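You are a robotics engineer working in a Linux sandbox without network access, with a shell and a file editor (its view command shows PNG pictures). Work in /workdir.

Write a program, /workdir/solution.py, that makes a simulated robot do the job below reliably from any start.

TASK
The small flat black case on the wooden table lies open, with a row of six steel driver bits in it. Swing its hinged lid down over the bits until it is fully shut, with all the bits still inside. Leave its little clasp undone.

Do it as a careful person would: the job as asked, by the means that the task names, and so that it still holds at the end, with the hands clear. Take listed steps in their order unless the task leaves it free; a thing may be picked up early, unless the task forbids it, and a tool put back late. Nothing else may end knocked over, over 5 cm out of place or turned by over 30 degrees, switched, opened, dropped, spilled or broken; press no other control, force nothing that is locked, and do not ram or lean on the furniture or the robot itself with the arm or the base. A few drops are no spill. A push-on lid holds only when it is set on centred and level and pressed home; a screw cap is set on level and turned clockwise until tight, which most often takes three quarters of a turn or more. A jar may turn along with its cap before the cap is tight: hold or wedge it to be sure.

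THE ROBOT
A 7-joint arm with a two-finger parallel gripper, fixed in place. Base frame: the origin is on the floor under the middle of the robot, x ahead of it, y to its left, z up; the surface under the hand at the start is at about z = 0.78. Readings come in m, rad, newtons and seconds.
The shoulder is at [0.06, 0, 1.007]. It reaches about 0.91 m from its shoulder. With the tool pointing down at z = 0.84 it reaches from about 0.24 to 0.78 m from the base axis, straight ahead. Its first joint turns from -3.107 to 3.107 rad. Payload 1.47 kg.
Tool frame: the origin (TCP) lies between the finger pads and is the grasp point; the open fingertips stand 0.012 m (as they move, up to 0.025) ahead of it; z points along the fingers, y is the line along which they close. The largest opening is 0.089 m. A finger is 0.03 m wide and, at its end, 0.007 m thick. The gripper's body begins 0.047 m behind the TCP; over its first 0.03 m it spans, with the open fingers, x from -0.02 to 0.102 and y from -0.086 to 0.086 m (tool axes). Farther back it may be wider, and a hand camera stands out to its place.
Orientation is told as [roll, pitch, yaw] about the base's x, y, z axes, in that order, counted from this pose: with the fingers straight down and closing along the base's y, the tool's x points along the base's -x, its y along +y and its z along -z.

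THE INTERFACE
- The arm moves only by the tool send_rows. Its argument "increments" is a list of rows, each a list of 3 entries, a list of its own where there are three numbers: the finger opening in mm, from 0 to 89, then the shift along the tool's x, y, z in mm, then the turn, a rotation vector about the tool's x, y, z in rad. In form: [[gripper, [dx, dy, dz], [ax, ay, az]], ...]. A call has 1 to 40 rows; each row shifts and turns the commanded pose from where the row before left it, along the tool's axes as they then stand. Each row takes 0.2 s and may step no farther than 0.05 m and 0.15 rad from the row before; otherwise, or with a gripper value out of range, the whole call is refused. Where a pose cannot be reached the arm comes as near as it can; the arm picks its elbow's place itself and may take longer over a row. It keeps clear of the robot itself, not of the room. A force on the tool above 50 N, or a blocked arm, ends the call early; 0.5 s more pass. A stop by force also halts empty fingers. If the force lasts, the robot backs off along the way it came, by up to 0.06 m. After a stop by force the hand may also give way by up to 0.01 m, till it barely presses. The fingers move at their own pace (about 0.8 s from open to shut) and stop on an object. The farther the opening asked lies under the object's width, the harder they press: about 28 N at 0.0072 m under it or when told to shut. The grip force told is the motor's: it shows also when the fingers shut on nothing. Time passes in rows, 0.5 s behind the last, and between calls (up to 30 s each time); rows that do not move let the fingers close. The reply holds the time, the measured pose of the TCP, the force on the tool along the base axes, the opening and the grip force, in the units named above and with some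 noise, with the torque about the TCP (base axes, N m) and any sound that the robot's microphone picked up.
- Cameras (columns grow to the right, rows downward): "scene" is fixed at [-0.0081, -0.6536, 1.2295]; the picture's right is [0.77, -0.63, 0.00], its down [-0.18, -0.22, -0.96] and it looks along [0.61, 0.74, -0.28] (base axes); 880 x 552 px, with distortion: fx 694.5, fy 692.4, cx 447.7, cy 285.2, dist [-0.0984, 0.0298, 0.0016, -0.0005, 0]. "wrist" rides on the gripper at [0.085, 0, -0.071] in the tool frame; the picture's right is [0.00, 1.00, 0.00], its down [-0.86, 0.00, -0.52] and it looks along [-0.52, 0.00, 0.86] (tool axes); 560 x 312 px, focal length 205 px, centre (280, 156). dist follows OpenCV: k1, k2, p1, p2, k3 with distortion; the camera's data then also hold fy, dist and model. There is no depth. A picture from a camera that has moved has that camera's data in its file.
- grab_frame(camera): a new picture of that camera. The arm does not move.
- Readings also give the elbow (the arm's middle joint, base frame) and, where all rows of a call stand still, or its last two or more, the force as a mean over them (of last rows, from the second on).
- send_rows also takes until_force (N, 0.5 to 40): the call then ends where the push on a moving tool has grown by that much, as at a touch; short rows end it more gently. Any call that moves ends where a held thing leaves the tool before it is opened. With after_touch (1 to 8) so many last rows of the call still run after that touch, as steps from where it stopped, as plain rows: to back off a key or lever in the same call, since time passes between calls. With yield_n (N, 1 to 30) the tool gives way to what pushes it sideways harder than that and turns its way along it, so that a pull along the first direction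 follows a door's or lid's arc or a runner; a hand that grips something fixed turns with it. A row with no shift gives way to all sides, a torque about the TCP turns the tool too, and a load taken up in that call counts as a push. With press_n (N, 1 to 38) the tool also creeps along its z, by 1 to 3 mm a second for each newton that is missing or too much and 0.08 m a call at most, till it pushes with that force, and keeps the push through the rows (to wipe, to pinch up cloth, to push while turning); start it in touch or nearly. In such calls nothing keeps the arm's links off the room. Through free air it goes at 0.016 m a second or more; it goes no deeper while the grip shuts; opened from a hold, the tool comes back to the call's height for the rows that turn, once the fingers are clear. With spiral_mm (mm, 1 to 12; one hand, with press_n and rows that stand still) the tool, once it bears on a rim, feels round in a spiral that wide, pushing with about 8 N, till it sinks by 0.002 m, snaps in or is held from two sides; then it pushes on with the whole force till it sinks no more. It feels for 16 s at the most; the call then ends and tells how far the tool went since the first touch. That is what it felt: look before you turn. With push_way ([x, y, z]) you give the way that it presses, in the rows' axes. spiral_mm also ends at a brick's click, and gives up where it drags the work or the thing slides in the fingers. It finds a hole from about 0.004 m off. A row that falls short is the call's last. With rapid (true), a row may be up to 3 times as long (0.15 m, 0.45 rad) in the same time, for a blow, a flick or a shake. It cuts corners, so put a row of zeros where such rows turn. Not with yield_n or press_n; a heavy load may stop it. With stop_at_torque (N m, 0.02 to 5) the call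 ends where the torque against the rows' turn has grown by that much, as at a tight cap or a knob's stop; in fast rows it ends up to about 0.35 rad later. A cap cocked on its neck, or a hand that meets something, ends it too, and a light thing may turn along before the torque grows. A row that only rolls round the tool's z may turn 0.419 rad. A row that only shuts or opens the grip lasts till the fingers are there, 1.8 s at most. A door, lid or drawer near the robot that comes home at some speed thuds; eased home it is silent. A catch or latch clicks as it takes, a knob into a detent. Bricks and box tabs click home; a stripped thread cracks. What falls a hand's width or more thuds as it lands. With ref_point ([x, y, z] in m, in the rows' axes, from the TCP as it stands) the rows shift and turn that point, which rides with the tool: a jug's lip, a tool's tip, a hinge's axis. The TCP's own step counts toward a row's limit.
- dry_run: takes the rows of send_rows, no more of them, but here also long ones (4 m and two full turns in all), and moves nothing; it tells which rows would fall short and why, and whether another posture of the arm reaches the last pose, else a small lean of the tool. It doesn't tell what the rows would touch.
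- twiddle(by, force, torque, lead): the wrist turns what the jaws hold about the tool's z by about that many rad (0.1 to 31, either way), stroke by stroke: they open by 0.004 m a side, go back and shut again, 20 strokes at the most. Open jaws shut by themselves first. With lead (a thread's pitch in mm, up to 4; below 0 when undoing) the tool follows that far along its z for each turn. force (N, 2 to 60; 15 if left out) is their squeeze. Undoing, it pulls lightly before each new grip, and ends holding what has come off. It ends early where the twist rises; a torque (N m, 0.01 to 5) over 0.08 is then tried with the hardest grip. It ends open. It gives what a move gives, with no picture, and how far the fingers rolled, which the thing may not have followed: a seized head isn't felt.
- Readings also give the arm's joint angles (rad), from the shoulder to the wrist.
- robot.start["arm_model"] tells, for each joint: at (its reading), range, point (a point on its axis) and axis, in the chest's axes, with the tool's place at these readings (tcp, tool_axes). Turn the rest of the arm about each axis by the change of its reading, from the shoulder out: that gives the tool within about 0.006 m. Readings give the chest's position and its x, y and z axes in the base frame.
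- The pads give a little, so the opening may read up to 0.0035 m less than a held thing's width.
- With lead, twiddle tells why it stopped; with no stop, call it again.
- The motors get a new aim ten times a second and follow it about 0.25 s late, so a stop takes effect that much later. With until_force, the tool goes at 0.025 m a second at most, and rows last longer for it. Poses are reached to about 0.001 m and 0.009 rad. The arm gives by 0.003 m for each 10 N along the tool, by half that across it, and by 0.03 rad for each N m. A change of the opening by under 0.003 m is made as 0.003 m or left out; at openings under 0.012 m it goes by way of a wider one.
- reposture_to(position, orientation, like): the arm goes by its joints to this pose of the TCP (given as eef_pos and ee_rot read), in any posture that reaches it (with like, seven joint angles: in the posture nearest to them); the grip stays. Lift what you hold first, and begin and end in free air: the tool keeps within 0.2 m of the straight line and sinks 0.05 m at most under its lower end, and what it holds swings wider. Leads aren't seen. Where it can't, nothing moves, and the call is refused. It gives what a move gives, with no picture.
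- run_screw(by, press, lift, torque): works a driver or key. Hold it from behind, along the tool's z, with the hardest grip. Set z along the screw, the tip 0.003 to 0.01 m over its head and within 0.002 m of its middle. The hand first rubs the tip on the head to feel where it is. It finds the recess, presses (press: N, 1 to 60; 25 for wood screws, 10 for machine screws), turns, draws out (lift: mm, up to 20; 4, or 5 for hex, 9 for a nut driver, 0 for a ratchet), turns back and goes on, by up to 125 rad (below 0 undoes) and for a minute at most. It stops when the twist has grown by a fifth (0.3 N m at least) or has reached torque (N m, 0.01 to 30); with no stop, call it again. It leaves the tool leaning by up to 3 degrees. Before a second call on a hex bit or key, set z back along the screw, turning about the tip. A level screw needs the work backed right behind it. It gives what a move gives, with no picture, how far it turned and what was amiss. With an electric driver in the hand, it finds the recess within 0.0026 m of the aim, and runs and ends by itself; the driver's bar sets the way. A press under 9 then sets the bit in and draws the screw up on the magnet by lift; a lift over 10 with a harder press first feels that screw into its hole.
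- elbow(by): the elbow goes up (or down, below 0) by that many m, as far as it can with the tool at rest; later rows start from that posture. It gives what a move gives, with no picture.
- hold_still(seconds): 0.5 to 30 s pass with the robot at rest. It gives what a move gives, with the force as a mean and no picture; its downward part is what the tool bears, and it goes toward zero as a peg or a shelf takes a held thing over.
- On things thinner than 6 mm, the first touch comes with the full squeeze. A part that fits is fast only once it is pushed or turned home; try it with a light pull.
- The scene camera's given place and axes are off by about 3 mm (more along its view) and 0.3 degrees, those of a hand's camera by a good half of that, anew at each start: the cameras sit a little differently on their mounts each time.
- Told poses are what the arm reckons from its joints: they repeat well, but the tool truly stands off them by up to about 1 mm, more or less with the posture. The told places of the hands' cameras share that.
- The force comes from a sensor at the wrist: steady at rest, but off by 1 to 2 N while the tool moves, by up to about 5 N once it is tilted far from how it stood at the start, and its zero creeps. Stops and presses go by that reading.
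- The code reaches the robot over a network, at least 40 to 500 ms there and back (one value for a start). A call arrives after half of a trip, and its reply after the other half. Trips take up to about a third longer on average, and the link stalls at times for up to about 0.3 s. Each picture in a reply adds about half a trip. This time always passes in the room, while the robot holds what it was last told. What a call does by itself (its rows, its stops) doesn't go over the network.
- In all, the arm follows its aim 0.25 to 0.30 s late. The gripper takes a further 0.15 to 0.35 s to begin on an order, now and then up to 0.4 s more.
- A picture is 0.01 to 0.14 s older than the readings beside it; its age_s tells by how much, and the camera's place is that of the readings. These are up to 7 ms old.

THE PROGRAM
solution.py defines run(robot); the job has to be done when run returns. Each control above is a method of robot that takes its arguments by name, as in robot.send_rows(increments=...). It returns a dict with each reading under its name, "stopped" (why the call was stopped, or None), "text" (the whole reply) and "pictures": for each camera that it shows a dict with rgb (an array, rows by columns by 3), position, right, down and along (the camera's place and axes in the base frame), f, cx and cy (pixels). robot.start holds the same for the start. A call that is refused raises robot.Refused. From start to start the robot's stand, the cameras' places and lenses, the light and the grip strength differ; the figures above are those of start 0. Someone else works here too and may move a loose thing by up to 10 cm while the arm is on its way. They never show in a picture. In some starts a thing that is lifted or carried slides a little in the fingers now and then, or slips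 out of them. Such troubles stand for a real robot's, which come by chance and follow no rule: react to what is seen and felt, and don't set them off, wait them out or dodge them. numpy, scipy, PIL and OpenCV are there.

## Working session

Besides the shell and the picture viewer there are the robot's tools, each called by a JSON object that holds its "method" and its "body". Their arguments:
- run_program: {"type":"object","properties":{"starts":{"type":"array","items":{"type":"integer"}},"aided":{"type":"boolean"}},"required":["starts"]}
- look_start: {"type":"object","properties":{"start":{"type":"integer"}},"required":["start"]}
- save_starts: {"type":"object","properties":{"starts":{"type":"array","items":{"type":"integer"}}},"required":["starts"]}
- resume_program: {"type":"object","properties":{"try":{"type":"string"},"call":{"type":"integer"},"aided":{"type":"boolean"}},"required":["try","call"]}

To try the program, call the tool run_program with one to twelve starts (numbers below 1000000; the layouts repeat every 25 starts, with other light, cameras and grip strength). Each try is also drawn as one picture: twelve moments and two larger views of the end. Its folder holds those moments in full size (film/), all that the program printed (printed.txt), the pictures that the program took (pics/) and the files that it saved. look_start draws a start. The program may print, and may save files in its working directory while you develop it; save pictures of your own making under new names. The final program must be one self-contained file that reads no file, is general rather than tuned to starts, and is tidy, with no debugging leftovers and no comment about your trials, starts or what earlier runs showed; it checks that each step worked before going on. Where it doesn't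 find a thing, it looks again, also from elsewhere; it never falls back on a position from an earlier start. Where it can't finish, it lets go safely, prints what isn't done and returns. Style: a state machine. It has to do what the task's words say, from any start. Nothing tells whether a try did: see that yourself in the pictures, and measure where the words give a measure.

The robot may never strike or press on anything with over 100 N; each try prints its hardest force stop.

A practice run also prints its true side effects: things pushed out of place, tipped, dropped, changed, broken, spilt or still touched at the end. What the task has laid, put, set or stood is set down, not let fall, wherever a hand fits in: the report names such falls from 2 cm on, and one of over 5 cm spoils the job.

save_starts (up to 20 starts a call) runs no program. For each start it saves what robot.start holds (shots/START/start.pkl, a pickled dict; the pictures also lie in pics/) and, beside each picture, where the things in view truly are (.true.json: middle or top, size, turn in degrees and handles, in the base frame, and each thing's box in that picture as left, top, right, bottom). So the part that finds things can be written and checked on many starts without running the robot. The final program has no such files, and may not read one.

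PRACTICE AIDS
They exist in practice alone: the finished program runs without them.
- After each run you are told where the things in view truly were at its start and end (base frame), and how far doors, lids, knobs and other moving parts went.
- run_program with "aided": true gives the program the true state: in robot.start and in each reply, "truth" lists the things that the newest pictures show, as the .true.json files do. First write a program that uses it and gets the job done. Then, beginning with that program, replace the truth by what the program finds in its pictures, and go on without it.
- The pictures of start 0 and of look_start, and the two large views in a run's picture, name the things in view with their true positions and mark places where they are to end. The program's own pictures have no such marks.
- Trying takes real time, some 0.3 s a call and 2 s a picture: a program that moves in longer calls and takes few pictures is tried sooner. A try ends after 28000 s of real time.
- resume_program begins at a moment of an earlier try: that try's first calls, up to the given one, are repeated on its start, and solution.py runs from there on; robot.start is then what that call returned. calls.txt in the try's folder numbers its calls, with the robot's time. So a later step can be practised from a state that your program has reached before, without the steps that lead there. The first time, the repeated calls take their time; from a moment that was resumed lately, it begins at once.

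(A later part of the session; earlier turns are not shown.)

{"method": "run_program", "body": {"starts": [112,215,318,420,521,622,723,1025,2051,3077,4103,5129]}}

```text
start 112: the program ran to its end; ended at 47 s after 26 calls; force stops 0; side effects: none; picture: runs/011_start112/film.png
truly, at the start (base frame, m): bit case lid middle [0.573, 0.054, 0.836], turned to 100.0 degrees (shut 0.0, open 100.0); star driver bit middle [0.517, 0.105, 0.787], turned 96.0 degrees; cross driver bit middle [0.539, 0.104, 0.787], turned 92.0 degrees; flat driver bit middle [0.561, 0.102, 0.787], turned 88.0 degrees; bit case clasp middle [0.571, 0.154, 0.786], turned to 85.0 degrees (shut 0.0, open 85.0); ribbed bit case middle [0.572, 0.106, 0.789], turned 92.0 degrees; star driver bit middle [0.583, 0.107, 0.787], turned 96.0 degrees; cross driver bit middle [0.605, 0.106, 0.787], turned 92.0 degrees; flat driver bit middle [0.627, 0.104, 0.787], turned 88.0 degrees; chair-end toolbox latch middle [0.695, 0.055, 0.873], turned to 165.0 degrees (shut 0.0, open 165.0); drill box middle [0.722, 0.128, 0.846], turned 117.0 degrees; cloth tape roll middle [0.728, 0.097, 0.809], turned 90.0 degrees
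truly, at the end (base frame, m): bit case lid middle [0.572, 0.105, 0.803], turned to -0.0 degrees (shut 0.0, open 100.0); chair-end toolbox latch middle [0.695, 0.055, 0.873], turned to 165.0 degrees (shut 0.0, open 165.0); ribbed bit case middle [0.572, 0.107, 0.789], turned 92.0 degrees; bit case clasp middle [0.571, 0.154, 0.786], turned to 85.0 degrees (shut 0.0, open 85.0); drill box middle [0.722, 0.128, 0.846], turned 117.0 degrees; 8 mm chrome socket middle [0.711, 0.171, 0.807], turned 92.0 degrees; cloth tape roll middle [0.728, 0.097, 0.809], turned 90.0 degrees; 9 mm chrome socket middle [0.711, 0.192, 0.807], turned 92.0 degrees; 10 mm chrome socket middle [0.71, 0.213, 0.807], turned 92.0 degrees; cable clip bag middle [0.797, 0.09, 0.841], turned 179.0 degrees; rivet box middle [0.763, 0.179, 0.797], turned 85.0 degrees; screw box middle [0.803, 0.096, 0.802], turned -180.0 degrees; rubber mallet middle [0.907, 0.187, 0.828], turned 173.0 degrees; 19 mm impact socket middle [0.825, 0.147, 0.797], turned -175.0 degrees; medium adjustable wrench jaw middle [0.728, -0.141, 0.794], slid to 0.0208 (shut 0.0, open 0.035); combination pliers arm middle [0.889, 0.152, 0.811], turned to 0.0 degrees (shut 0.0, open 38.0)
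truly, parts that move: bit case lid turns from 0 (shut) to 100 (open) degrees: 100 at the start, -0 to 100 on the way, -0 at the end; bit case clasp turns from 0 (shut) to 85 (open) degrees: 85 at the start, 85 to 85 on the way, 85 at the end; chair-end toolbox latch turns from 0 (shut) to 165 (open) degrees: 165 at the start, 165 to 165 on the way, 165 at the end; large adjustable wrench worm turns from 0 (shut) to 2555 (open) degrees: 1858.1 at the start, 1858.1 to 1858.1 on the way, 1858.1 at the end; medium adjustable wrench jaw slides from 0 (shut) to 35 (open) mm: 20.8 at the start, 20.8 to 20.8 on the way, 20.8 at the end; medium adjustable wrench worm turns from 0 (shut) to 2555 (open) degrees: 1509.7 at the start, 1509.7 to 1509.7 on the way, 1509.7 at the end; combination pliers arm turns from 0 (shut) to 38 (open) degrees: 0 at the start, 0 to 0 on the way, 0 at the end
The lid is shut and the hand is clear.

start 215: the program ran to its end; ended at 54 s after 26 calls; force stops 0; side effects: none; picture: runs/011_start215/film.png
truly, at the start (base frame, m): bit case lid middle [0.573, 0.004, 0.836], turned to 100.0 degrees (shut 0.0, open 100.0); star driver bit middle [0.517, 0.055, 0.787], turned 96.0 degrees; bit case clasp middle [0.571, 0.104, 0.786], turned to 85.0 degrees (shut 0.0, open 85.0); cross driver bit middle [0.539, 0.054, 0.787], turned 92.0 degrees
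truly, at the end (base frame, m): bit case lid middle [0.573, 0.055, 0.803], turned to -0.0 degrees (shut 0.0, open 100.0); chair-end toolbox latch middle [0.695, 0.005, 0.873], turned to 165.0 degrees (shut 0.0, open 165.0); ribbed bit case middle [0.573, 0.057, 0.789], turned 92.0 degrees; bit case clasp middle [0.571, 0.104, 0.786], turned to 85.0 degrees (shut 0.0, open 85.0); drill box middle [0.722, 0.078, 0.846], turned 117.0 degrees; 8 mm chrome socket middle [0.711, 0.121, 0.807], turned 92.0 degrees; cloth tape roll middle [0.728, 0.047, 0.809], turned 90.0 degrees; 9 mm chrome socket middle [0.711, 0.142, 0.807], turned 92.0 degrees; 10 mm chrome socket middle [0.71, 0.163, 0.807], turned 92.0 degrees; 11 mm chrome socket middle [0.709, 0.184, 0.807], turned 92.0 degrees; cable clip bag middle [0.797, 0.04, 0.841], turned 179.0 degrees; rivet box middle [0.763, 0.129, 0.797], turned 85.0 degrees; screw box middle [0.803, 0.046, 0.802], turned -180.0 degrees; rubber mallet middle [0.907, 0.137, 0.828], turned 173.0 degrees; 19 mm impact socket middle [0.825, 0.097, 0.797], turned -175.0 degrees; medium adjustable wrench jaw middle [0.728, -0.191, 0.794], slid to 0.0208 (shut 0.0, open 0.035)
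truly, parts that move: bit case lid turns from 0 (shut) to 100 (open) degrees: 100 at the start, -0 to 100 on the way, -0 at the end; bit case clasp turns from 0 (shut) to 85 (open) degrees: 85 at the start, 85 to 85 on the way, 85 at the end; chair-end toolbox latch turns from 0 (shut) to 165 (open) degrees: 165 at the start, 165 to 165 on the way, 165 at the end; medium adjustable wrench jaw slides from 0 (shut) to 35 (open) mm: 20.8 at the start, 20.8 to 20.8 on the way, 20.8 at the end
The lid is shut and the hand is clear.

start 318: the program ran to its end; ended at 55 s after 26 calls; force stops 0; side effects: none; picture: runs/011_start318/film.png
truly, at the start (base frame, m): bit case lid middle [0.573, 0.004, 0.836], turned to 100.0 degrees (shut 0.0, open 100.0); rag middle [0.621, 0.443, 0.793], its own corners [[0.597, 0.382, 0.781], [0.498, 0.485, 0.794], [0.596, 0.465, 0.805], [0.755, 0.374, 0.781]], 27% lying open; bit case clasp middle [0.571, 0.104, 0.786], turned to 85.0 degrees (shut 0.0, open 85.0); star driver bit middle [0.517, 0.055, 0.787], turned 96.0 degrees; cross driver bit middle [0.539, 0.054, 0.787], turned 92.0 degrees; 11 mm chrome socket middle [0.709, 0.184, 0.807], turned 92.0 degrees; flat driver bit middle [0.561, 0.052, 0.787], turned 87.0 degrees; ribbed bit case middle [0.572, 0.056, 0.789], turned 92.0 degrees; star driver bit middle [0.583, 0.057, 0.787], turned 96.0 degrees; 10 mm chrome socket middle [0.71, 0.163, 0.807], turned 92.0 degrees; cross driver bit middle [0.605, 0.055, 0.787], turned 92.0 degrees; 9 mm chrome socket middle [0.711, 0.142, 0.807], turned 92.0 degrees; socket rail middle [0.71, 0.163, 0.792], turned 92.0 degrees; 8 mm chrome socket middle [0.711, 0.121, 0.807], turned 92.0 degrees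; flat driver bit middle [0.627, 0.054, 0.787], turned 87.0 degrees; drill box middle [0.722, 0.078, 0.846], turned 117.0 degrees
truly, at the end (base frame, m): bit case lid middle [0.573, 0.055, 0.803], turned to -0.0 degrees (shut 0.0, open 100.0); chair-end toolbox latch middle [0.695, 0.004, 0.873], turned to 165.0 degrees (shut 0.0, open 165.0); ribbed bit case middle [0.573, 0.057, 0.789], turned 91.0 degrees; bit case clasp middle [0.572, 0.104, 0.786], turned to 85.0 degrees (shut 0.0, open 85.0); drill box middle [0.722, 0.078, 0.846], turned 117.0 degrees; 8 mm chrome socket middle [0.711, 0.121, 0.807], turned 92.0 degrees; cloth tape roll middle [0.728, 0.047, 0.809], turned 90.0 degrees; 9 mm chrome socket middle [0.711, 0.142, 0.807], turned 92.0 degrees; 10 mm chrome socket middle [0.71, 0.163, 0.807], turned 92.0 degrees; 11 mm chrome socket middle [0.709, 0.184, 0.807], turned 92.0 degrees; socket rail middle [0.71, 0.163, 0.792], turned 92.0 degrees; cable clip bag middle [0.797, 0.04, 0.841], turned 179.0 degrees; rivet box middle [0.763, 0.129, 0.797], turned 85.0 degrees; screw box middle [0.803, 0.046, 0.802], turned -180.0 degrees; rubber mallet middle [0.907, 0.136, 0.828], turned 173.0 degrees; 19 mm impact socket middle [0.825, 0.097, 0.797], turned -175.0 degrees
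truly, parts that move: bit case lid turns from 0 (shut) to 100 (open) degrees: 100 at the start, -0 to 100 on the way, -0 at the end; bit case clasp turns from 0 (shut) to 85 (open) degrees: 85 at the start, 85 to 85 on the way, 85 at the end; chair-end toolbox latch turns from 0 (shut) to 165 (open) degrees: 165 at the start, 165 to 165 on the way, 165 at the end
The lid is shut and the hand is clear.

start 420: the program ran to its end; ended at 49 s after 26 calls; force stops 0; side effects: none; picture: runs/011_start420/film.png
truly, at the start (base frame, m): bit case lid middle [0.573, 0.004, 0.836], turned to 100.0 degrees (shut 0.0, open 100.0); rag middle [0.621, 0.443, 0.793], its own corners [[0.597, 0.382, 0.781], [0.498, 0.485, 0.794], [0.596, 0.465, 0.805], [0.755, 0.374, 0.781]], 27% lying open; bit case clasp middle [0.571, 0.104, 0.786], turned to 85.0 degrees (shut 0.0, open 85.0); star driver bit middle [0.517, 0.055, 0.787], turned 96.0 degrees; 12 mm chrome socket middle [0.709, 0.205, 0.807], turned 92.0 degrees; cross driver bit middle [0.539, 0.054, 0.787], turned 92.0 degrees; 11 mm chrome socket middle [0.709, 0.184, 0.807], turned 92.0 degrees; flat driver bit middle [0.561, 0.052, 0.787], turned 87.0 degrees; ribbed bit case middle [0.572, 0.056, 0.789], turned 92.0 degrees; 10 mm chrome socket middle [0.71, 0.163, 0.807], turned 92.0 degrees; star driver bit middle [0.583, 0.057, 0.787], turned 96.0 degrees
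truly, at the end (base frame, m): bit case lid middle [0.573, 0.055, 0.803], turned to -0.0 degrees (shut 0.0, open 100.0); chair-end toolbox latch middle [0.695, 0.004, 0.873], turned to 165.0 degrees (shut 0.0, open 165.0); ribbed bit case middle [0.573, 0.056, 0.789], turned 92.0 degrees; bit case clasp middle [0.572, 0.104, 0.786], turned to 85.0 degrees (shut 0.0, open 85.0); drill box middle [0.722, 0.078, 0.846], turned 117.0 degrees; 8 mm chrome socket middle [0.711, 0.121, 0.807], turned 92.0 degrees; cloth tape roll middle [0.728, 0.047, 0.809], turned 90.0 degrees; 9 mm chrome socket middle [0.711, 0.142, 0.807], turned 92.0 degrees; 10 mm chrome socket middle [0.71, 0.163, 0.807], turned 92.0 degrees; 11 mm chrome socket middle [0.709, 0.184, 0.807], turned 92.0 degrees; socket rail middle [0.71, 0.163, 0.792], turned 92.0 degrees; 12 mm chrome socket middle [0.709, 0.205, 0.807], turned 92.0 degrees; cable clip bag middle [0.797, 0.04, 0.841], turned 179.0 degrees; rivet box middle [0.763, 0.129, 0.797], turned 85.0 degrees; screw box middle [0.803, 0.046, 0.802], turned -180.0 degrees; rubber mallet middle [0.907, 0.136, 0.828], turned 173.0 degrees
truly, parts that move: bit case lid turns from 0 (shut) to 100 (open) degrees: 100 at the start, -0 to 100 on the way, -0 at the end; bit case clasp turns from 0 (shut) to 85 (open) degrees: 85 at the start, 85 to 85 on the way, 85 at the end; chair-end toolbox latch turns from 0 (shut) to 165 (open) degrees: 165 at the start, 165 to 165 on the way, 165 at the end
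The lid is shut and the hand is clear.

start 521: the program ran to its end; ended at 48 s after 26 calls; force stops 0; side effects: none; picture: runs/011_start521/film.png
truly, at the start (base frame, m): bit case lid middle [0.573, 0.004, 0.836], turned to 100.0 degrees (shut 0.0, open 100.0); star driver bit middle [0.517, 0.055, 0.787], turned 96.0 degrees; cross driver bit middle [0.539, 0.054, 0.787], turned 92.0 degrees; bit case clasp middle [0.571, 0.104, 0.786], turned to 85.0 degrees (shut 0.0, open 85.0); flat driver bit middle [0.561, 0.052, 0.787], turned 88.0 degrees; ribbed bit case middle [0.572, 0.056, 0.789], turned 92.0 degrees; star driver bit middle [0.583, 0.057, 0.787], turned 96.0 degrees; cross driver bit middle [0.605, 0.056, 0.787], turned 92.0 degrees; flat driver bit middle [0.627, 0.054, 0.787], turned 88.0 degrees; chair-end toolbox latch middle [0.695, 0.005, 0.873], turned to 165.0 degrees (shut 0.0, open 165.0); drill box middle [0.722, 0.078, 0.846], turned 117.0 degrees; cloth tape roll middle [0.728, 0.047, 0.809], turned 90.0 degrees; rivet box middle [0.763, 0.129, 0.797], turned 85.0 degrees; cable clip bag middle [0.797, 0.04, 0.841], turned 179.0 degrees; screw box middle [0.803, 0.046, 0.802], turned -180.0 degrees; rubber mallet middle [0.907, 0.137, 0.828], turned 173.0 degrees
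truly, at the end (base frame, m): bit case lid middle [0.573, 0.055, 0.803], turned to -0.0 degrees (shut 0.0, open 100.0); chair-end toolbox latch middle [0.695, 0.005, 0.873], turned to 165.0 degrees (shut 0.0, open 165.0); ribbed bit case middle [0.573, 0.057, 0.789], turned 92.0 degrees; bit case clasp middle [0.572, 0.104, 0.786], turned to 85.0 degrees (shut 0.0, open 85.0); drill box middle [0.722, 0.078, 0.846], turned 117.0 degrees; 8 mm chrome socket middle [0.711, 0.121, 0.807], turned 92.0 degrees; cloth tape roll middle [0.728, 0.047, 0.809], turned 90.0 degrees; 9 mm chrome socket middle [0.711, 0.142, 0.807], turned 92.0 degrees; 10 mm chrome socket middle [0.71, 0.163, 0.807], turned 92.0 degrees; cable clip bag middle [0.797, 0.04, 0.841], turned 179.0 degrees; rivet box middle [0.763, 0.129, 0.797], turned 85.0 degrees; screw box middle [0.803, 0.046, 0.802], turned -180.0 degrees; large adjustable wrench worm middle [0.744, -0.117, 0.796], turned to 1858.1 degrees (shut 0.0, open 2555.0); rubber mallet middle [0.907, 0.137, 0.828], turned 173.0 degrees; 19 mm impact socket middle [0.825, 0.097, 0.797], turned -175.0 degrees; medium adjustable wrench jaw middle [0.728, -0.191, 0.794], slid to 0.0208 (shut 0.0, open 0.035)
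truly, parts that move: bit case lid turns from 0 (shut) to 100 (open) degrees: 100 at the start, -0 to 100 on the way, -0 at the end; bit case clasp turns from 0 (shut) to 85 (open) degrees: 85 at the start, 85 to 85 on the way, 85 at the end; chair-end toolbox latch turns from 0 (shut) to 165 (open) degrees: 165 at the start, 165 to 165 on the way, 165 at the end; large adjustable wrench worm turns from 0 (shut) to 2555 (open) degrees: 1858.1 at the start, 1858.1 to 1858.1 on the way, 1858.1 at the end; medium adjustable wrench jaw slides from 0 (shut) to 35 (open) mm: 20.8 at the start, 20.8 to 20.8 on the way, 20.8 at the end
The lid is shut and the hand is clear.

start 622: the program ran to its end; ended at 48 s after 26 calls; force stops 0; side effects: none; picture: runs/011_start622/film.png
truly, at the start (base frame, m): bit case lid middle [0.573, 0.004, 0.836], turned to 100.0 degrees (shut 0.0, open 100.0); star driver bit middle [0.517, 0.055, 0.787], turned 96.0 degrees; bit case clasp middle [0.571, 0.104, 0.786], turned to 85.0 degrees (shut 0.0, open 85.0); cross driver bit middle [0.539, 0.054, 0.787], turned 92.0 degrees; flat driver bit middle [0.561, 0.052, 0.787], turned 88.0 degrees; ribbed bit case middle [0.572, 0.056, 0.789], turned 92.0 degrees; star driver bit middle [0.583, 0.057, 0.787], turned 96.0 degrees; cross driver bit middle [0.605, 0.056, 0.787], turned 92.0 degrees; flat driver bit middle [0.627, 0.054, 0.787], turned 88.0 degrees; rag middle [0.621, 0.444, 0.793], its own corners [[0.597, 0.382, 0.781], [0.498, 0.485, 0.794], [0.596, 0.465, 0.805], [0.755, 0.375, 0.781]], 27% lying open; chair-end toolbox latch middle [0.695, 0.005, 0.873], turned to 165.0 degrees (shut 0.0, open 165.0)
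truly, at the end (base frame, m): bit case lid middle [0.572, 0.055, 0.803], turned to -0.0 degrees (shut 0.0, open 100.0); chair-end toolbox latch middle [0.695, 0.005, 0.873], turned to 165.0 degrees (shut 0.0, open 165.0); ribbed bit case middle [0.572, 0.057, 0.789], turned 92.0 degrees; bit case clasp middle [0.571, 0.104, 0.786], turned to 85.0 degrees (shut 0.0, open 85.0); drill box middle [0.722, 0.078, 0.846], turned 117.0 degrees; 8 mm chrome socket middle [0.711, 0.121, 0.807], turned 92.0 degrees; cloth tape roll middle [0.728, 0.047, 0.809], turned 90.0 degrees; 9 mm chrome socket middle [0.711, 0.142, 0.807], turned 92.0 degrees; 10 mm chrome socket middle [0.71, 0.163, 0.807], turned 92.0 degrees; cable clip bag middle [0.797, 0.04, 0.841], turned 179.0 degrees; rivet box middle [0.763, 0.129, 0.797], turned 85.0 degrees; screw box middle [0.803, 0.046, 0.802], turned -180.0 degrees; rubber mallet middle [0.907, 0.137, 0.828], turned 173.0 degrees; 19 mm impact socket middle [0.825, 0.097, 0.797], turned -175.0 degrees; medium adjustable wrench jaw middle [0.728, -0.191, 0.794], slid to 0.0208 (shut 0.0, open 0.035); combination pliers arm middle [0.889, 0.102, 0.811], turned to 0.0 degrees (shut 0.0, open 38.0)
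truly, parts that move: bit case lid turns from 0 (shut) to 100 (open) degrees: 100 at the start, -0 to 100 on the way, -0 at the end; bit case clasp turns from 0 (shut) to 85 (open) degrees: 85 at the start, 85 to 85 on the way, 85 at the end; chair-end toolbox latch turns from 0 (shut) to 165 (open) degrees: 165 at the start, 165 to 165 on the way, 165 at the end; medium adjustable wrench jaw slides from 0 (shut) to 35 (open) mm: 20.8 at the start, 20.8 to 20.8 on the way, 20.8 at the end; combination pliers arm turns from 0 (shut) to 38 (open) degrees: 0 at the start, 0 to 0 on the way, 0 at the end
The lid is shut and the hand is clear.

start 723: the program ran to its end; ended at 55 s after 28 calls; force stops 0; side effects: none; picture: runs/011_start723/film.png
truly, at the start (base frame, m): bit case lid middle [0.573, 0.004, 0.836], turned to 100.0 degrees (shut 0.0, open 100.0); star driver bit middle [0.517, 0.055, 0.787], turned 96.0 degrees; cross driver bit middle [0.539, 0.054, 0.787], turned 92.0 degrees; chair-end toolbox latch middle [0.695, 0.005, 0.873], turned to 165.0 degrees (shut 0.0, open 165.0); flat driver bit middle [0.561, 0.052, 0.787], turned 88.0 degrees; ribbed bit case middle [0.572, 0.056, 0.789], turned 92.0 degrees; star driver bit middle [0.583, 0.057, 0.787], turned 96.0 degrees; cross driver bit middle [0.605, 0.056, 0.787], turned 92.0 degrees; flat driver bit middle [0.627, 0.054, 0.787], turned 88.0 degrees; bit case clasp middle [0.571, 0.104, 0.786], turned to 85.0 degrees (shut 0.0, open 85.0); large adjustable wrench worm middle [0.744, -0.117, 0.796], turned to 1858.1 degrees (shut 0.0, open 2555.0); drill box middle [0.722, 0.078, 0.846], turned 117.0 degrees; cloth tape roll middle [0.728, 0.047, 0.809], turned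 90.0 degrees
truly, at the end (base frame, m): bit case lid middle [0.573, 0.055, 0.803], turned to -0.0 degrees (shut 0.0, open 100.0); chair-end toolbox latch middle [0.695, 0.005, 0.873], turned to 165.0 degrees (shut 0.0, open 165.0); ribbed bit case middle [0.573, 0.057, 0.789], turned 92.0 degrees; bit case clasp middle [0.572, 0.104, 0.786], turned to 85.0 degrees (shut 0.0, open 85.0); drill box middle [0.722, 0.078, 0.846], turned 117.0 degrees; cloth tape roll middle [0.728, 0.047, 0.809], turned 90.0 degrees; 9 mm chrome socket middle [0.711, 0.142, 0.807], turned 92.0 degrees; 10 mm chrome socket middle [0.71, 0.163, 0.807], turned 92.0 degrees; 11 mm chrome socket middle [0.709, 0.184, 0.807], turned 92.0 degrees; cable clip bag middle [0.797, 0.04, 0.841], turned 179.0 degrees; rivet box middle [0.763, 0.129, 0.797], turned 85.0 degrees; screw box middle [0.803, 0.046, 0.802], turned -180.0 degrees; rubber mallet middle [0.907, 0.137, 0.828], turned 173.0 degrees; 17 mm impact socket middle [0.815, 0.141, 0.796], turned 85.0 degrees; 19 mm impact socket middle [0.825, 0.097, 0.797], turned -175.0 degrees; medium adjustable wrench jaw middle [0.728, -0.191, 0.794], slid to 0.0208 (shut 0.0, open 0.035)
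truly, parts that move: bit case lid turns from 0 (shut) to 100 (open) degrees: 100 at the start, -0 to 100 on the way, -0 at the end; chair-end toolbox latch turns from 0 (shut) to 165 (open) degrees: 165 at the start, 165 to 165 on the way, 165 at the end; bit case clasp turns from 0 (shut) to 85 (open) degrees: 85 at the start, 85 to 85 on the way, 85 at the end; large adjustable wrench worm turns from 0 (shut) to 2555 (open) degrees: 1858.1 at the start, 1858.1 to 1858.1 on the way, 1858.1 at the end; medium adjustable wrench jaw slides from 0 (shut) to 35 (open) mm: 20.8 at the start, 20.8 to 20.8 on the way, 20.8 at the end
The lid is shut and the hand is clear.

start 1025: the program ran to its end; ended at 59 s after 28 calls; force stops 0; side effects: none; picture: runs/011_start1025/film.png
truly, at the start (base frame, m): bit case lid middle [0.573, -0.046, 0.836], turned to 100.0 degrees (shut 0.0, open 100.0); star driver bit middle [0.517, 0.005, 0.787], turned 96.0 degrees; cross driver bit middle [0.539, 0.004, 0.787], turned 92.0 degrees; flat driver bit middle [0.561, 0.002, 0.787], turned 88.0 degrees; ribbed bit case middle [0.572, 0.006, 0.789], turned 92.0 degrees; star driver bit middle [0.583, 0.007, 0.787], turned 96.0 degrees; cross driver bit middle [0.605, 0.006, 0.787], turned 92.0 degrees; flat driver bit middle [0.627, 0.004, 0.787], turned 88.0 degrees; bit case clasp middle [0.571, 0.054, 0.786], turned to 85.0 degrees (shut 0.0, open 85.0); large adjustable wrench jaw middle [0.716, -0.145, 0.796], slid to 0.032 (shut 0.0, open 0.044); drill box middle [0.722, 0.028, 0.846], turned 117.0 degrees; large adjustable wrench worm middle [0.744, -0.167, 0.796], turned to 1858.1 degrees (shut 0.0, open 2555.0); cloth tape roll middle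 [0.728, -0.003, 0.809], turned 90.0 degrees; cable clip bag middle [0.797, -0.01, 0.841], turned 179.0 degrees
truly, at the end (base frame, m): bit case lid middle [0.573, 0.005, 0.803], turned to -0.0 degrees (shut 0.0, open 100.0); chair-end toolbox latch middle [0.695, -0.045, 0.873], turned to 165.0 degrees (shut 0.0, open 165.0); ribbed bit case middle [0.573, 0.007, 0.789], turned 92.0 degrees; bit case clasp middle [0.572, 0.054, 0.786], turned to 85.0 degrees (shut 0.0, open 85.0); drill box middle [0.722, 0.028, 0.846], turned 117.0 degrees; 8 mm chrome socket middle [0.711, 0.071, 0.807], turned 92.0 degrees; 9 mm chrome socket middle [0.711, 0.092, 0.807], turned 92.0 degrees; cloth tape roll middle [0.728, -0.003, 0.809], turned 90.0 degrees; 10 mm chrome socket middle [0.71, 0.113, 0.807], turned 92.0 degrees; 11 mm chrome socket middle [0.709, 0.134, 0.807], turned 92.0 degrees; cable clip bag middle [0.797, -0.01, 0.841], turned 179.0 degrees; rivet box middle [0.763, 0.079, 0.797], turned 85.0 degrees; large adjustable wrench jaw middle [0.716, -0.145, 0.796], slid to 0.032 (shut 0.0, open 0.044); screw box middle [0.803, -0.004, 0.802], turned -180.0 degrees; rubber mallet middle [0.907, 0.087, 0.828], turned 173.0 degrees; 19 mm impact socket middle [0.825, 0.047, 0.797], turned -175.0 degrees
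truly, parts that move: bit case lid turns from 0 (shut) to 100 (open) degrees: 100 at the start, -0 to 100 on the way, -0 at the end; bit case clasp turns from 0 (shut) to 85 (open) degrees: 85 at the start, 85 to 85 on the way, 85 at the end; large adjustable wrench jaw slides from 0 (shut) to 44 (open) mm: 32 at the start, 32 to 32 on the way, 32 at the end; large adjustable wrench worm turns from 0 (shut) to 2555 (open) degrees: 1858.1 at the start, 1858.1 to 1858.1 on the way, 1858.1 at the end; chair-end toolbox latch turns from 0 (shut) to 165 (open) degrees: 165 at the start, 165 to 165 on the way, 165 at the end; medium adjustable wrench jaw slides from 0 (shut) to 35 (open) mm: 20.8 at the start, 20.8 to 20.8 on the way, 20.8 at the end
The lid is shut and the hand is clear.

start 2051: the program ran to its end; ended at 51 s after 26 calls; force stops 0; side effects: none; picture: runs/011_start2051/film.png
truly, at the start (base frame, m): bit case lid middle [0.573, 0.054, 0.836], turned to 100.0 degrees (shut 0.0, open 100.0); star driver bit middle [0.517, 0.105, 0.787], turned 96.0 degrees; cross driver bit middle [0.539, 0.104, 0.787], turned 92.0 degrees; flat driver bit middle [0.561, 0.102, 0.787], turned 87.0 degrees; ribbed bit case middle [0.572, 0.106, 0.789], turned 92.0 degrees; star driver bit middle [0.583, 0.107, 0.787], turned 96.0 degrees; chair-end toolbox latch middle [0.695, 0.054, 0.873], turned to 165.0 degrees (shut 0.0, open 165.0); bit case clasp middle [0.571, 0.154, 0.786], turned to 85.0 degrees (shut 0.0, open 85.0); cross driver bit middle [0.605, 0.105, 0.787], turned 92.0 degrees; flat driver bit middle [0.627, 0.104, 0.787], turned 87.0 degrees; drill box middle [0.722, 0.128, 0.846], turned 117.0 degrees; cloth tape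 roll middle [0.728, 0.097, 0.809], turned 90.0 degrees; 8 mm chrome socket middle [0.711, 0.171, 0.807], turned 92.0 degrees
truly, at the end (base frame, m): bit case lid middle [0.572, 0.105, 0.803], turned to -0.0 degrees (shut 0.0, open 100.0); chair-end toolbox latch middle [0.695, 0.054, 0.873], turned to 165.0 degrees (shut 0.0, open 165.0); ribbed bit case middle [0.572, 0.106, 0.789], turned 91.0 degrees; bit case clasp middle [0.571, 0.154, 0.786], turned to 85.0 degrees (shut 0.0, open 85.0); drill box middle [0.722, 0.128, 0.846], turned 117.0 degrees; 8 mm chrome socket middle [0.711, 0.171, 0.807], turned 92.0 degrees; cloth tape roll middle [0.728, 0.097, 0.809], turned 90.0 degrees; 9 mm chrome socket middle [0.711, 0.192, 0.807], turned 92.0 degrees; 10 mm chrome socket middle [0.71, 0.213, 0.807], turned 92.0 degrees; 11 mm chrome socket middle [0.709, 0.234, 0.807], turned 92.0 degrees; socket rail middle [0.71, 0.213, 0.792], turned 92.0 degrees; cable clip bag middle [0.797, 0.09, 0.841], turned 179.0 degrees; rivet box middle [0.763, 0.179, 0.797], turned 85.0 degrees; screw box middle [0.803, 0.096, 0.802], turned -180.0 degrees; rubber mallet middle [0.907, 0.186, 0.828], turned 173.0 degrees; 19 mm impact socket middle [0.825, 0.147, 0.797], turned -175.0 degrees
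truly, parts that move: bit case lid turns from 0 (shut) to 100 (open) degrees: 100 at the start, -0 to 100 on the way, -0 at the end; chair-end toolbox latch turns from 0 (shut) to 165 (open) degrees: 165 at the start, 165 to 165 on the way, 165 at the end; bit case clasp turns from 0 (shut) to 85 (open) degrees: 85 at the start, 85 to 85 on the way, 85 at the end
The lid is shut and the hand is clear.

start 3077: the program ran to its end; ended at 55 s after 28 calls; force stops 0; side effects: none; picture: runs/011_start3077/film.png
truly, at the start (base frame, m): bit case lid middle [0.573, 0.004, 0.836], turned to 100.0 degrees (shut 0.0, open 100.0); chair-end toolbox latch middle [0.695, 0.005, 0.873], turned to 165.0 degrees (shut 0.0, open 165.0); medium adjustable wrench jaw middle [0.728, -0.191, 0.794], slid to 0.0208 (shut 0.0, open 0.035); large adjustable wrench jaw middle [0.716, -0.095, 0.796], slid to 0.032 (shut 0.0, open 0.044); star driver bit middle [0.517, 0.055, 0.787], turned 96.0 degrees; cross driver bit middle [0.539, 0.054, 0.787], turned 92.0 degrees; flat driver bit middle [0.561, 0.052, 0.787], turned 88.0 degrees; medium adjustable wrench worm middle [0.752, -0.204, 0.793], turned to 1509.7 degrees (shut 0.0, open 2555.0); large adjustable wrench worm middle [0.744, -0.117, 0.796], turned to 1858.1 degrees (shut 0.0, open 2555.0); ribbed bit case middle [0.572, 0.056, 0.789], turned 92.0 degrees; star driver bit middle [0.583, 0.057, 0.787], turned 96.0 degrees; cross driver bit middle [0.605, 0.056, 0.787], turned 92.0 degrees; flat driver bit middle [0.627, 0.054, 0.787], turned 88.0 degrees; bit case clasp middle [0.571, 0.104, 0.786], turned to 85.0 degrees (shut 0.0, open 85.0); drill box middle [0.722, 0.078, 0.846], turned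 117.0 degrees; cloth tape roll middle [0.728, 0.047, 0.809], turned 90.0 degrees
truly, at the end (base frame, m): bit case lid middle [0.574, 0.056, 0.803], turned to -0.0 degrees (shut 0.0, open 100.0); chair-end toolbox latch middle [0.695, 0.005, 0.873], turned to 165.0 degrees (shut 0.0, open 165.0); ribbed bit case middle [0.574, 0.057, 0.789], turned 92.0 degrees; bit case clasp middle [0.572, 0.105, 0.786], turned to 85.0 degrees (shut 0.0, open 85.0); drill box middle [0.722, 0.078, 0.846], turned 117.0 degrees; cloth tape roll middle [0.728, 0.047, 0.809], turned 90.0 degrees; 9 mm chrome socket middle [0.711, 0.142, 0.807], turned 92.0 degrees; 10 mm chrome socket middle [0.71, 0.163, 0.807], turned 92.0 degrees; cable clip bag middle [0.797, 0.04, 0.841], turned 179.0 degrees; rivet box middle [0.763, 0.129, 0.797], turned 85.0 degrees; screw box middle [0.803, 0.046, 0.802], turned -180.0 degrees; rubber mallet middle [0.907, 0.137, 0.828], turned 173.0 degrees; 19 mm impact socket middle [0.825, 0.097, 0.797], turned -175.0 degrees; medium adjustable wrench jaw middle [0.728, -0.191, 0.794], slid to 0.0208 (shut 0.0, open 0.035); combination pliers arm middle [0.889, 0.102, 0.811], turned to 0.0 degrees (shut 0.0, open 38.0); combination pliers middle [0.88, 0.122, 0.811], turned -177.0 degrees
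truly, parts that move: bit case lid turns from 0 (shut) to 100 (open) degrees: 100 at the start, -0 to 100 on the way, -0 at the end; chair-end toolbox latch turns from 0 (shut) to 165 (open) degrees: 165 at the start, 165 to 165 on the way, 165 at the end; medium adjustable wrench jaw slides from 0 (shut) to 35 (open) mm: 20.8 at the start, 20.8 to 20.8 on the way, 20.8 at the end; large adjustable wrench jaw slides from 0 (shut) to 44 (open) mm: 32 at the start, 32 to 32 on the way, 32 at the end; medium adjustable wrench worm turns from 0 (shut) to 2555 (open) degrees: 1509.7 at the start, 1509.7 to 1509.7 on the way, 1509.7 at the end; large adjustable wrench worm turns from 0 (shut) to 2555 (open) degrees: 1858.1 at the start, 1858.1 to 1858.1 on the way, 1858.1 at the end; bit case clasp turns from 0 (shut) to 85 (open) degrees: 85 at the start, 85 to 85 on the way, 85 at the end; combination pliers arm turns from 0 (shut) to 38 (open) degrees: 0 at the start, 0 to 0 on the way, 0 at the end
The lid is shut and the hand is clear.

start 4103: the program ran to its end; ended at 50 s after 26 calls; force stops 0; side effects: none; picture: runs/011_start4103/film.png
truly, at the start (base frame, m): bit case lid middle [0.573, -0.046, 0.836], turned to 100.0 degrees (shut 0.0, open 100.0); star driver bit middle [0.517, 0.005, 0.787], turned 96.0 degrees; cross driver bit middle [0.539, 0.004, 0.787], turned 92.0 degrees; flat driver bit middle [0.561, 0.002, 0.787], turned 88.0 degrees; bit case clasp middle [0.571, 0.054, 0.786], turned to 85.0 degrees (shut 0.0, open 85.0); ribbed bit case middle [0.572, 0.006, 0.789], turned 92.0 degrees; star driver bit middle [0.583, 0.007, 0.787], turned 96.0 degrees; cross driver bit middle [0.605, 0.006, 0.787], turned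 92.0 degrees; flat driver bit middle [0.627, 0.004, 0.787], turned 88.0 degrees; chair-end toolbox latch middle [0.695, -0.045, 0.873], turned to 165.0 degrees (shut 0.0, open 165.0); drill box middle [0.722, 0.028, 0.846], turned 117.0 degrees; cloth tape roll middle [0.728, -0.003, 0.809], turned 90.0 degrees
truly, at the end (base frame, m): bit case lid middle [0.573, 0.006, 0.803], turned to -0.0 degrees (shut 0.0, open 100.0); chair-end toolbox latch middle [0.695, -0.045, 0.873], turned to 165.0 degrees (shut 0.0, open 165.0); ribbed bit case middle [0.573, 0.007, 0.789], turned 92.0 degrees; bit case clasp middle [0.572, 0.055, 0.786], turned to 85.0 degrees (shut 0.0, open 85.0); drill box middle [0.722, 0.028, 0.846], turned 117.0 degrees; 8 mm chrome socket middle [0.711, 0.071, 0.807], turned 92.0 degrees; cloth tape roll middle [0.728, -0.003, 0.809], turned 90.0 degrees; 9 mm chrome socket middle [0.711, 0.092, 0.807], turned 92.0 degrees; 10 mm chrome socket middle [0.71, 0.113, 0.807], turned 92.0 degrees; cable clip bag middle [0.797, -0.01, 0.841], turned 179.0 degrees; rivet box middle [0.763, 0.079, 0.797], turned 85.0 degrees; screw box middle [0.803, -0.004, 0.802], turned -180.0 degrees; rubber mallet middle [0.907, 0.087, 0.828], turned 173.0 degrees; 19 mm impact socket middle [0.825, 0.047, 0.797], turned -175.0 degrees; medium adjustable wrench jaw middle [0.728, -0.241, 0.794], slid to 0.0208 (shut 0.0, open 0.035); combination pliers arm middle [0.889, 0.052, 0.811], turned to 0.0 degrees (shut 0.0, open 38.0)
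truly, parts that move: bit case lid turns from 0 (shut) to 100 (open) degrees: 100 at the start, -0 to 100 on the way, -0 at the end; bit case clasp turns from 0 (shut) to 85 (open) degrees: 85 at the start, 85 to 85 on the way, 85 at the end; chair-end toolbox latch turns from 0 (shut) to 165 (open) degrees: 165 at the start, 165 to 165 on the way, 165 at the end; medium adjustable wrench jaw slides from 0 (shut) to 35 (open) mm: 20.8 at the start, 20.8 to 20.8 on the way, 20.8 at the end; combination pliers arm turns from 0 (shut) to 38 (open) degrees: 0 at the start, 0 to 0 on the way, 0 at the end
The lid is shut and the hand is clear.

start 5129: the program ran to its end; ended at 57 s after 28 calls; force stops 0; side effects: none; picture: runs/011_start5129/film.png
truly, at the start (base frame, m): bit case lid middle [0.573, 0.054, 0.836], turned to 100.0 degrees (shut 0.0, open 100.0); star driver bit middle [0.517, 0.105, 0.787], turned 96.0 degrees; cross driver bit middle [0.539, 0.104, 0.787], turned 92.0 degrees; chair-end toolbox latch middle [0.695, 0.054, 0.873], turned to 165.0 degrees (shut 0.0, open 165.0); flat driver bit middle [0.561, 0.102, 0.787], turned 87.0 degrees; ribbed bit case middle [0.572, 0.106, 0.789], turned 92.0 degrees; star driver bit middle [0.583, 0.107, 0.787], turned 96.0 degrees; medium adjustable wrench jaw middle [0.728, -0.142, 0.794], slid to 0.0208 (shut 0.0, open 0.035); cross driver bit middle [0.605, 0.105, 0.787], turned 92.0 degrees; flat driver bit middle [0.627, 0.104, 0.787], turned 87.0 degrees; large adjustable wrench worm middle [0.744, -0.067, 0.796], turned to 1858.1 degrees (shut 0.0, open 2555.0); bit case clasp middle [0.571, 0.154, 0.786], turned to 85.0 degrees (shut 0.0, open 85.0)
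truly, at the end (base frame, m): bit case lid middle [0.573, 0.105, 0.803], turned to -0.0 degrees (shut 0.0, open 100.0); chair-end toolbox latch middle [0.695, 0.054, 0.873], turned to 165.0 degrees (shut 0.0, open 165.0); ribbed bit case middle [0.573, 0.106, 0.789], turned 91.0 degrees; bit case clasp middle [0.572, 0.154, 0.786], turned to 85.0 degrees (shut 0.0, open 85.0); drill box middle [0.722, 0.128, 0.846], turned 117.0 degrees; 8 mm chrome socket middle [0.711, 0.171, 0.807], turned 92.0 degrees; 9 mm chrome socket middle [0.711, 0.192, 0.807], turned 92.0 degrees; cloth tape roll middle [0.728, 0.097, 0.809], turned 90.0 degrees; 10 mm chrome socket middle [0.71, 0.213, 0.807], turned 92.0 degrees; 11 mm chrome socket middle [0.709, 0.234, 0.807], turned 92.0 degrees; cable clip bag middle [0.797, 0.09, 0.841], turned 179.0 degrees; rivet box middle [0.763, 0.179, 0.797], turned 85.0 degrees; screw box middle [0.803, 0.096, 0.802], turned -180.0 degrees; rubber mallet middle [0.907, 0.186, 0.828], turned 173.0 degrees; 19 mm impact socket middle [0.825, 0.147, 0.797], turned -175.0 degrees; medium adjustable wrench jaw middle [0.728, -0.142, 0.794], slid to 0.0208 (shut 0.0, open 0.035)
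truly, parts that move: bit case lid turns from 0 (shut) to 100 (open) degrees: 100 at the start, -0 to 100 on the way, -0 at the end; chair-end toolbox latch turns from 0 (shut) to 165 (open) degrees: 165 at the start, 165 to 165 on the way, 165 at the end; medium adjustable wrench jaw slides from 0 (shut) to 35 (open) mm: 20.8 at the start, 20.8 to 20.8 on the way, 20.8 at the end; large adjustable wrench worm turns from 0 (shut) to 2555 (open) degrees: 1858.1 at the start, 1858.1 to 1858.1 on the way, 1858.1 at the end; bit case clasp turns from 0 (shut) to 85 (open) degrees: 85 at the start, 85 to 85 on the way, 85 at the end
The lid is shut and the hand is clear.
```

View /workdir/runs/011_start3077/film.png

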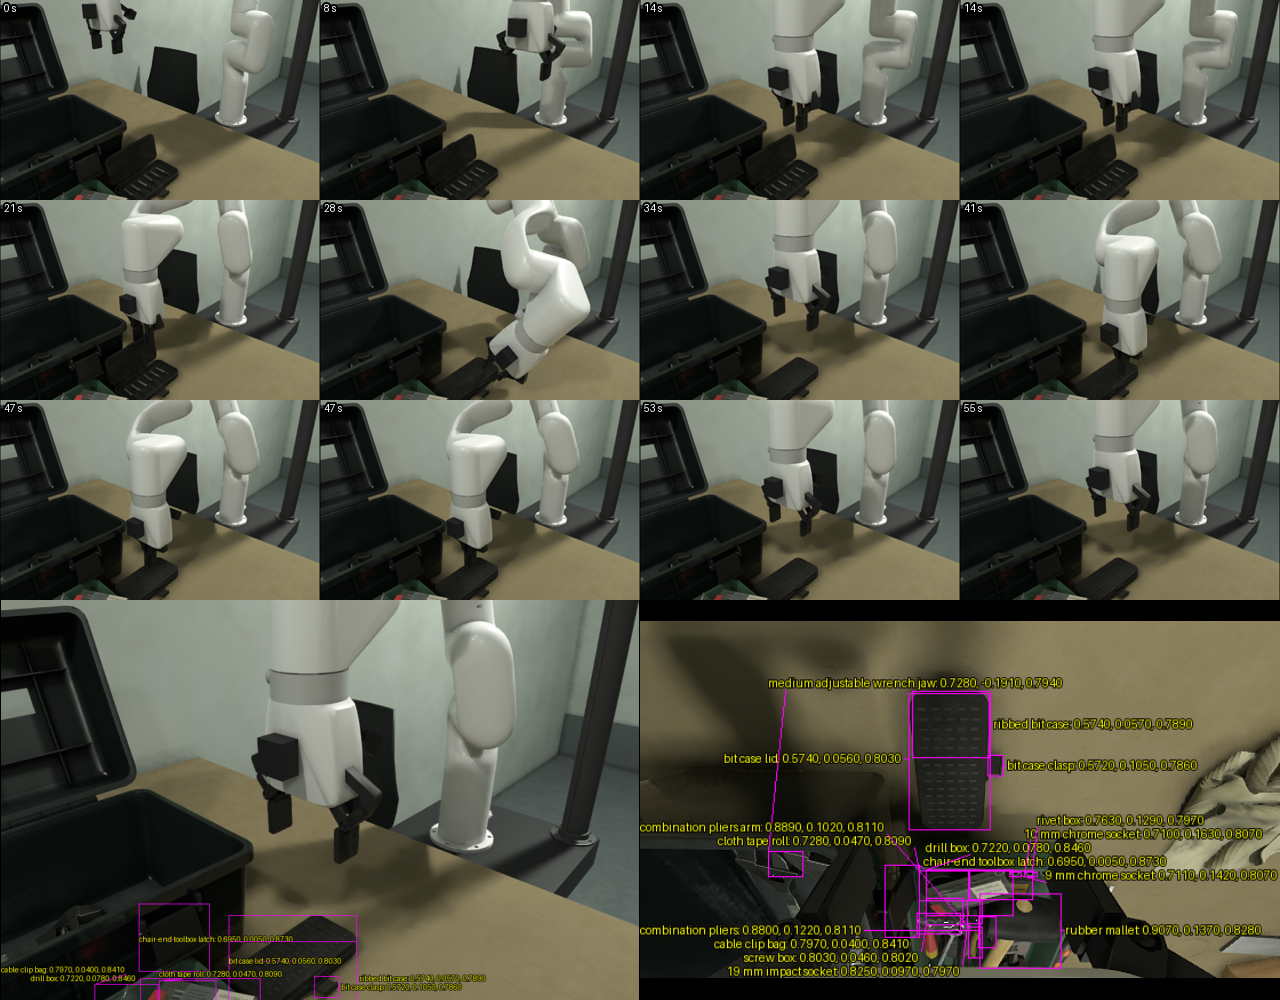

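```bash
cd /workdir && ls runs/011_start3077 runs/011_start3077/pics runs/011_start3077/film; cut -c1-200 runs/011_start3077/calls.txt
```

```text
runs/011_start3077:
calls.txt
film
film.png
pics
printed.txt
solution.py

runs/011_start3077/film:
00_0s.png
01_8s.png
02_14s.png
03_14s.png
04_21s.png
05_28s.png
06_34s.png
07_41s.png
08_47s.png
09_47s.png
10_53s.png
11_55s.png

runs/011_start3077/pics:
000_scene.json
000_scene.png
000_wrist.json
000_wrist.png
005_wrist.json
005_wrist.png
007_wrist.json
007_wrist.png
012_wrist.json
012_wrist.png
015_wrist.json
015_wrist.png
022_wrist.json
022_wrist.png
036_wrist.json
036_wrist.png
1 3.0 s send_rows
2 8.2 s send_rows
3 9.2 s send_rows
4 9.3 s grab_frame
5 11.9 s send_rows
6 12.0 s grab_frame
7 12.7 s dry_run
8 14.5 s send_rows
9 18.6 s send_rows
10 18.7 s grab_frame
11 21.4 s send_rows
12 21.5 s grab_frame
13 27.8 s send_rows
14 29.8 s send_rows
15 31.6 s send_rows
16 33.8 s send_rows
17 33.9 s grab_frame
18 36.5 s send_rows
19 38.3 s send_rows
20 40.7 s send_rows
21 43.1 s send_rows
22 44.8 s send_rows
23 47.2 s send_rows
24 49.4 s send_rows
25 51.4 s send_rows
26 53.4 s send_rows
27 54.6 s send_rows
28 54.6 s grab_frame
```

```bash
cd /workdir && cat > sheet.py <<'EOF'
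import sys, glob, numpy as np
from PIL import Image, ImageDraw
dirs = sorted(glob.glob(sys.argv[1]))
tiles=[]
for d in dirs:
    ps = sorted(glob.glob(d+'/pics/*_wrist.png'))
    pair=[]
    for p in (ps[2], ps[-1]):
        im = Image.open(p).convert('RGB').crop((190,35,370,215)).resize((234,234), Image.LANCZOS)
        a = (255*(np.asarray(im)/255.)**0.6).astype(np.uint8)
        pair.append(a)
    t = Image.fromarray(np.hstack(pair)); ImageDraw.Draw(t).text((3,3), d.split('_')[-1], fill=(255,255,0))
    tiles.append(np.pad(np.asarray(t), ((2,2),(3,3),(0,0))))
while len(tiles)%3: tiles.append(np.zeros_like(tiles[0]))
Image.fromarray(np.vstack([np.hstack(tiles[i:i+3]) for i in range(0,len(tiles),3)])).save(sys.argv[2])
EOF
python sheet.py 'runs/011_*' pics/sheet11.png
```

```text
(no output)
```

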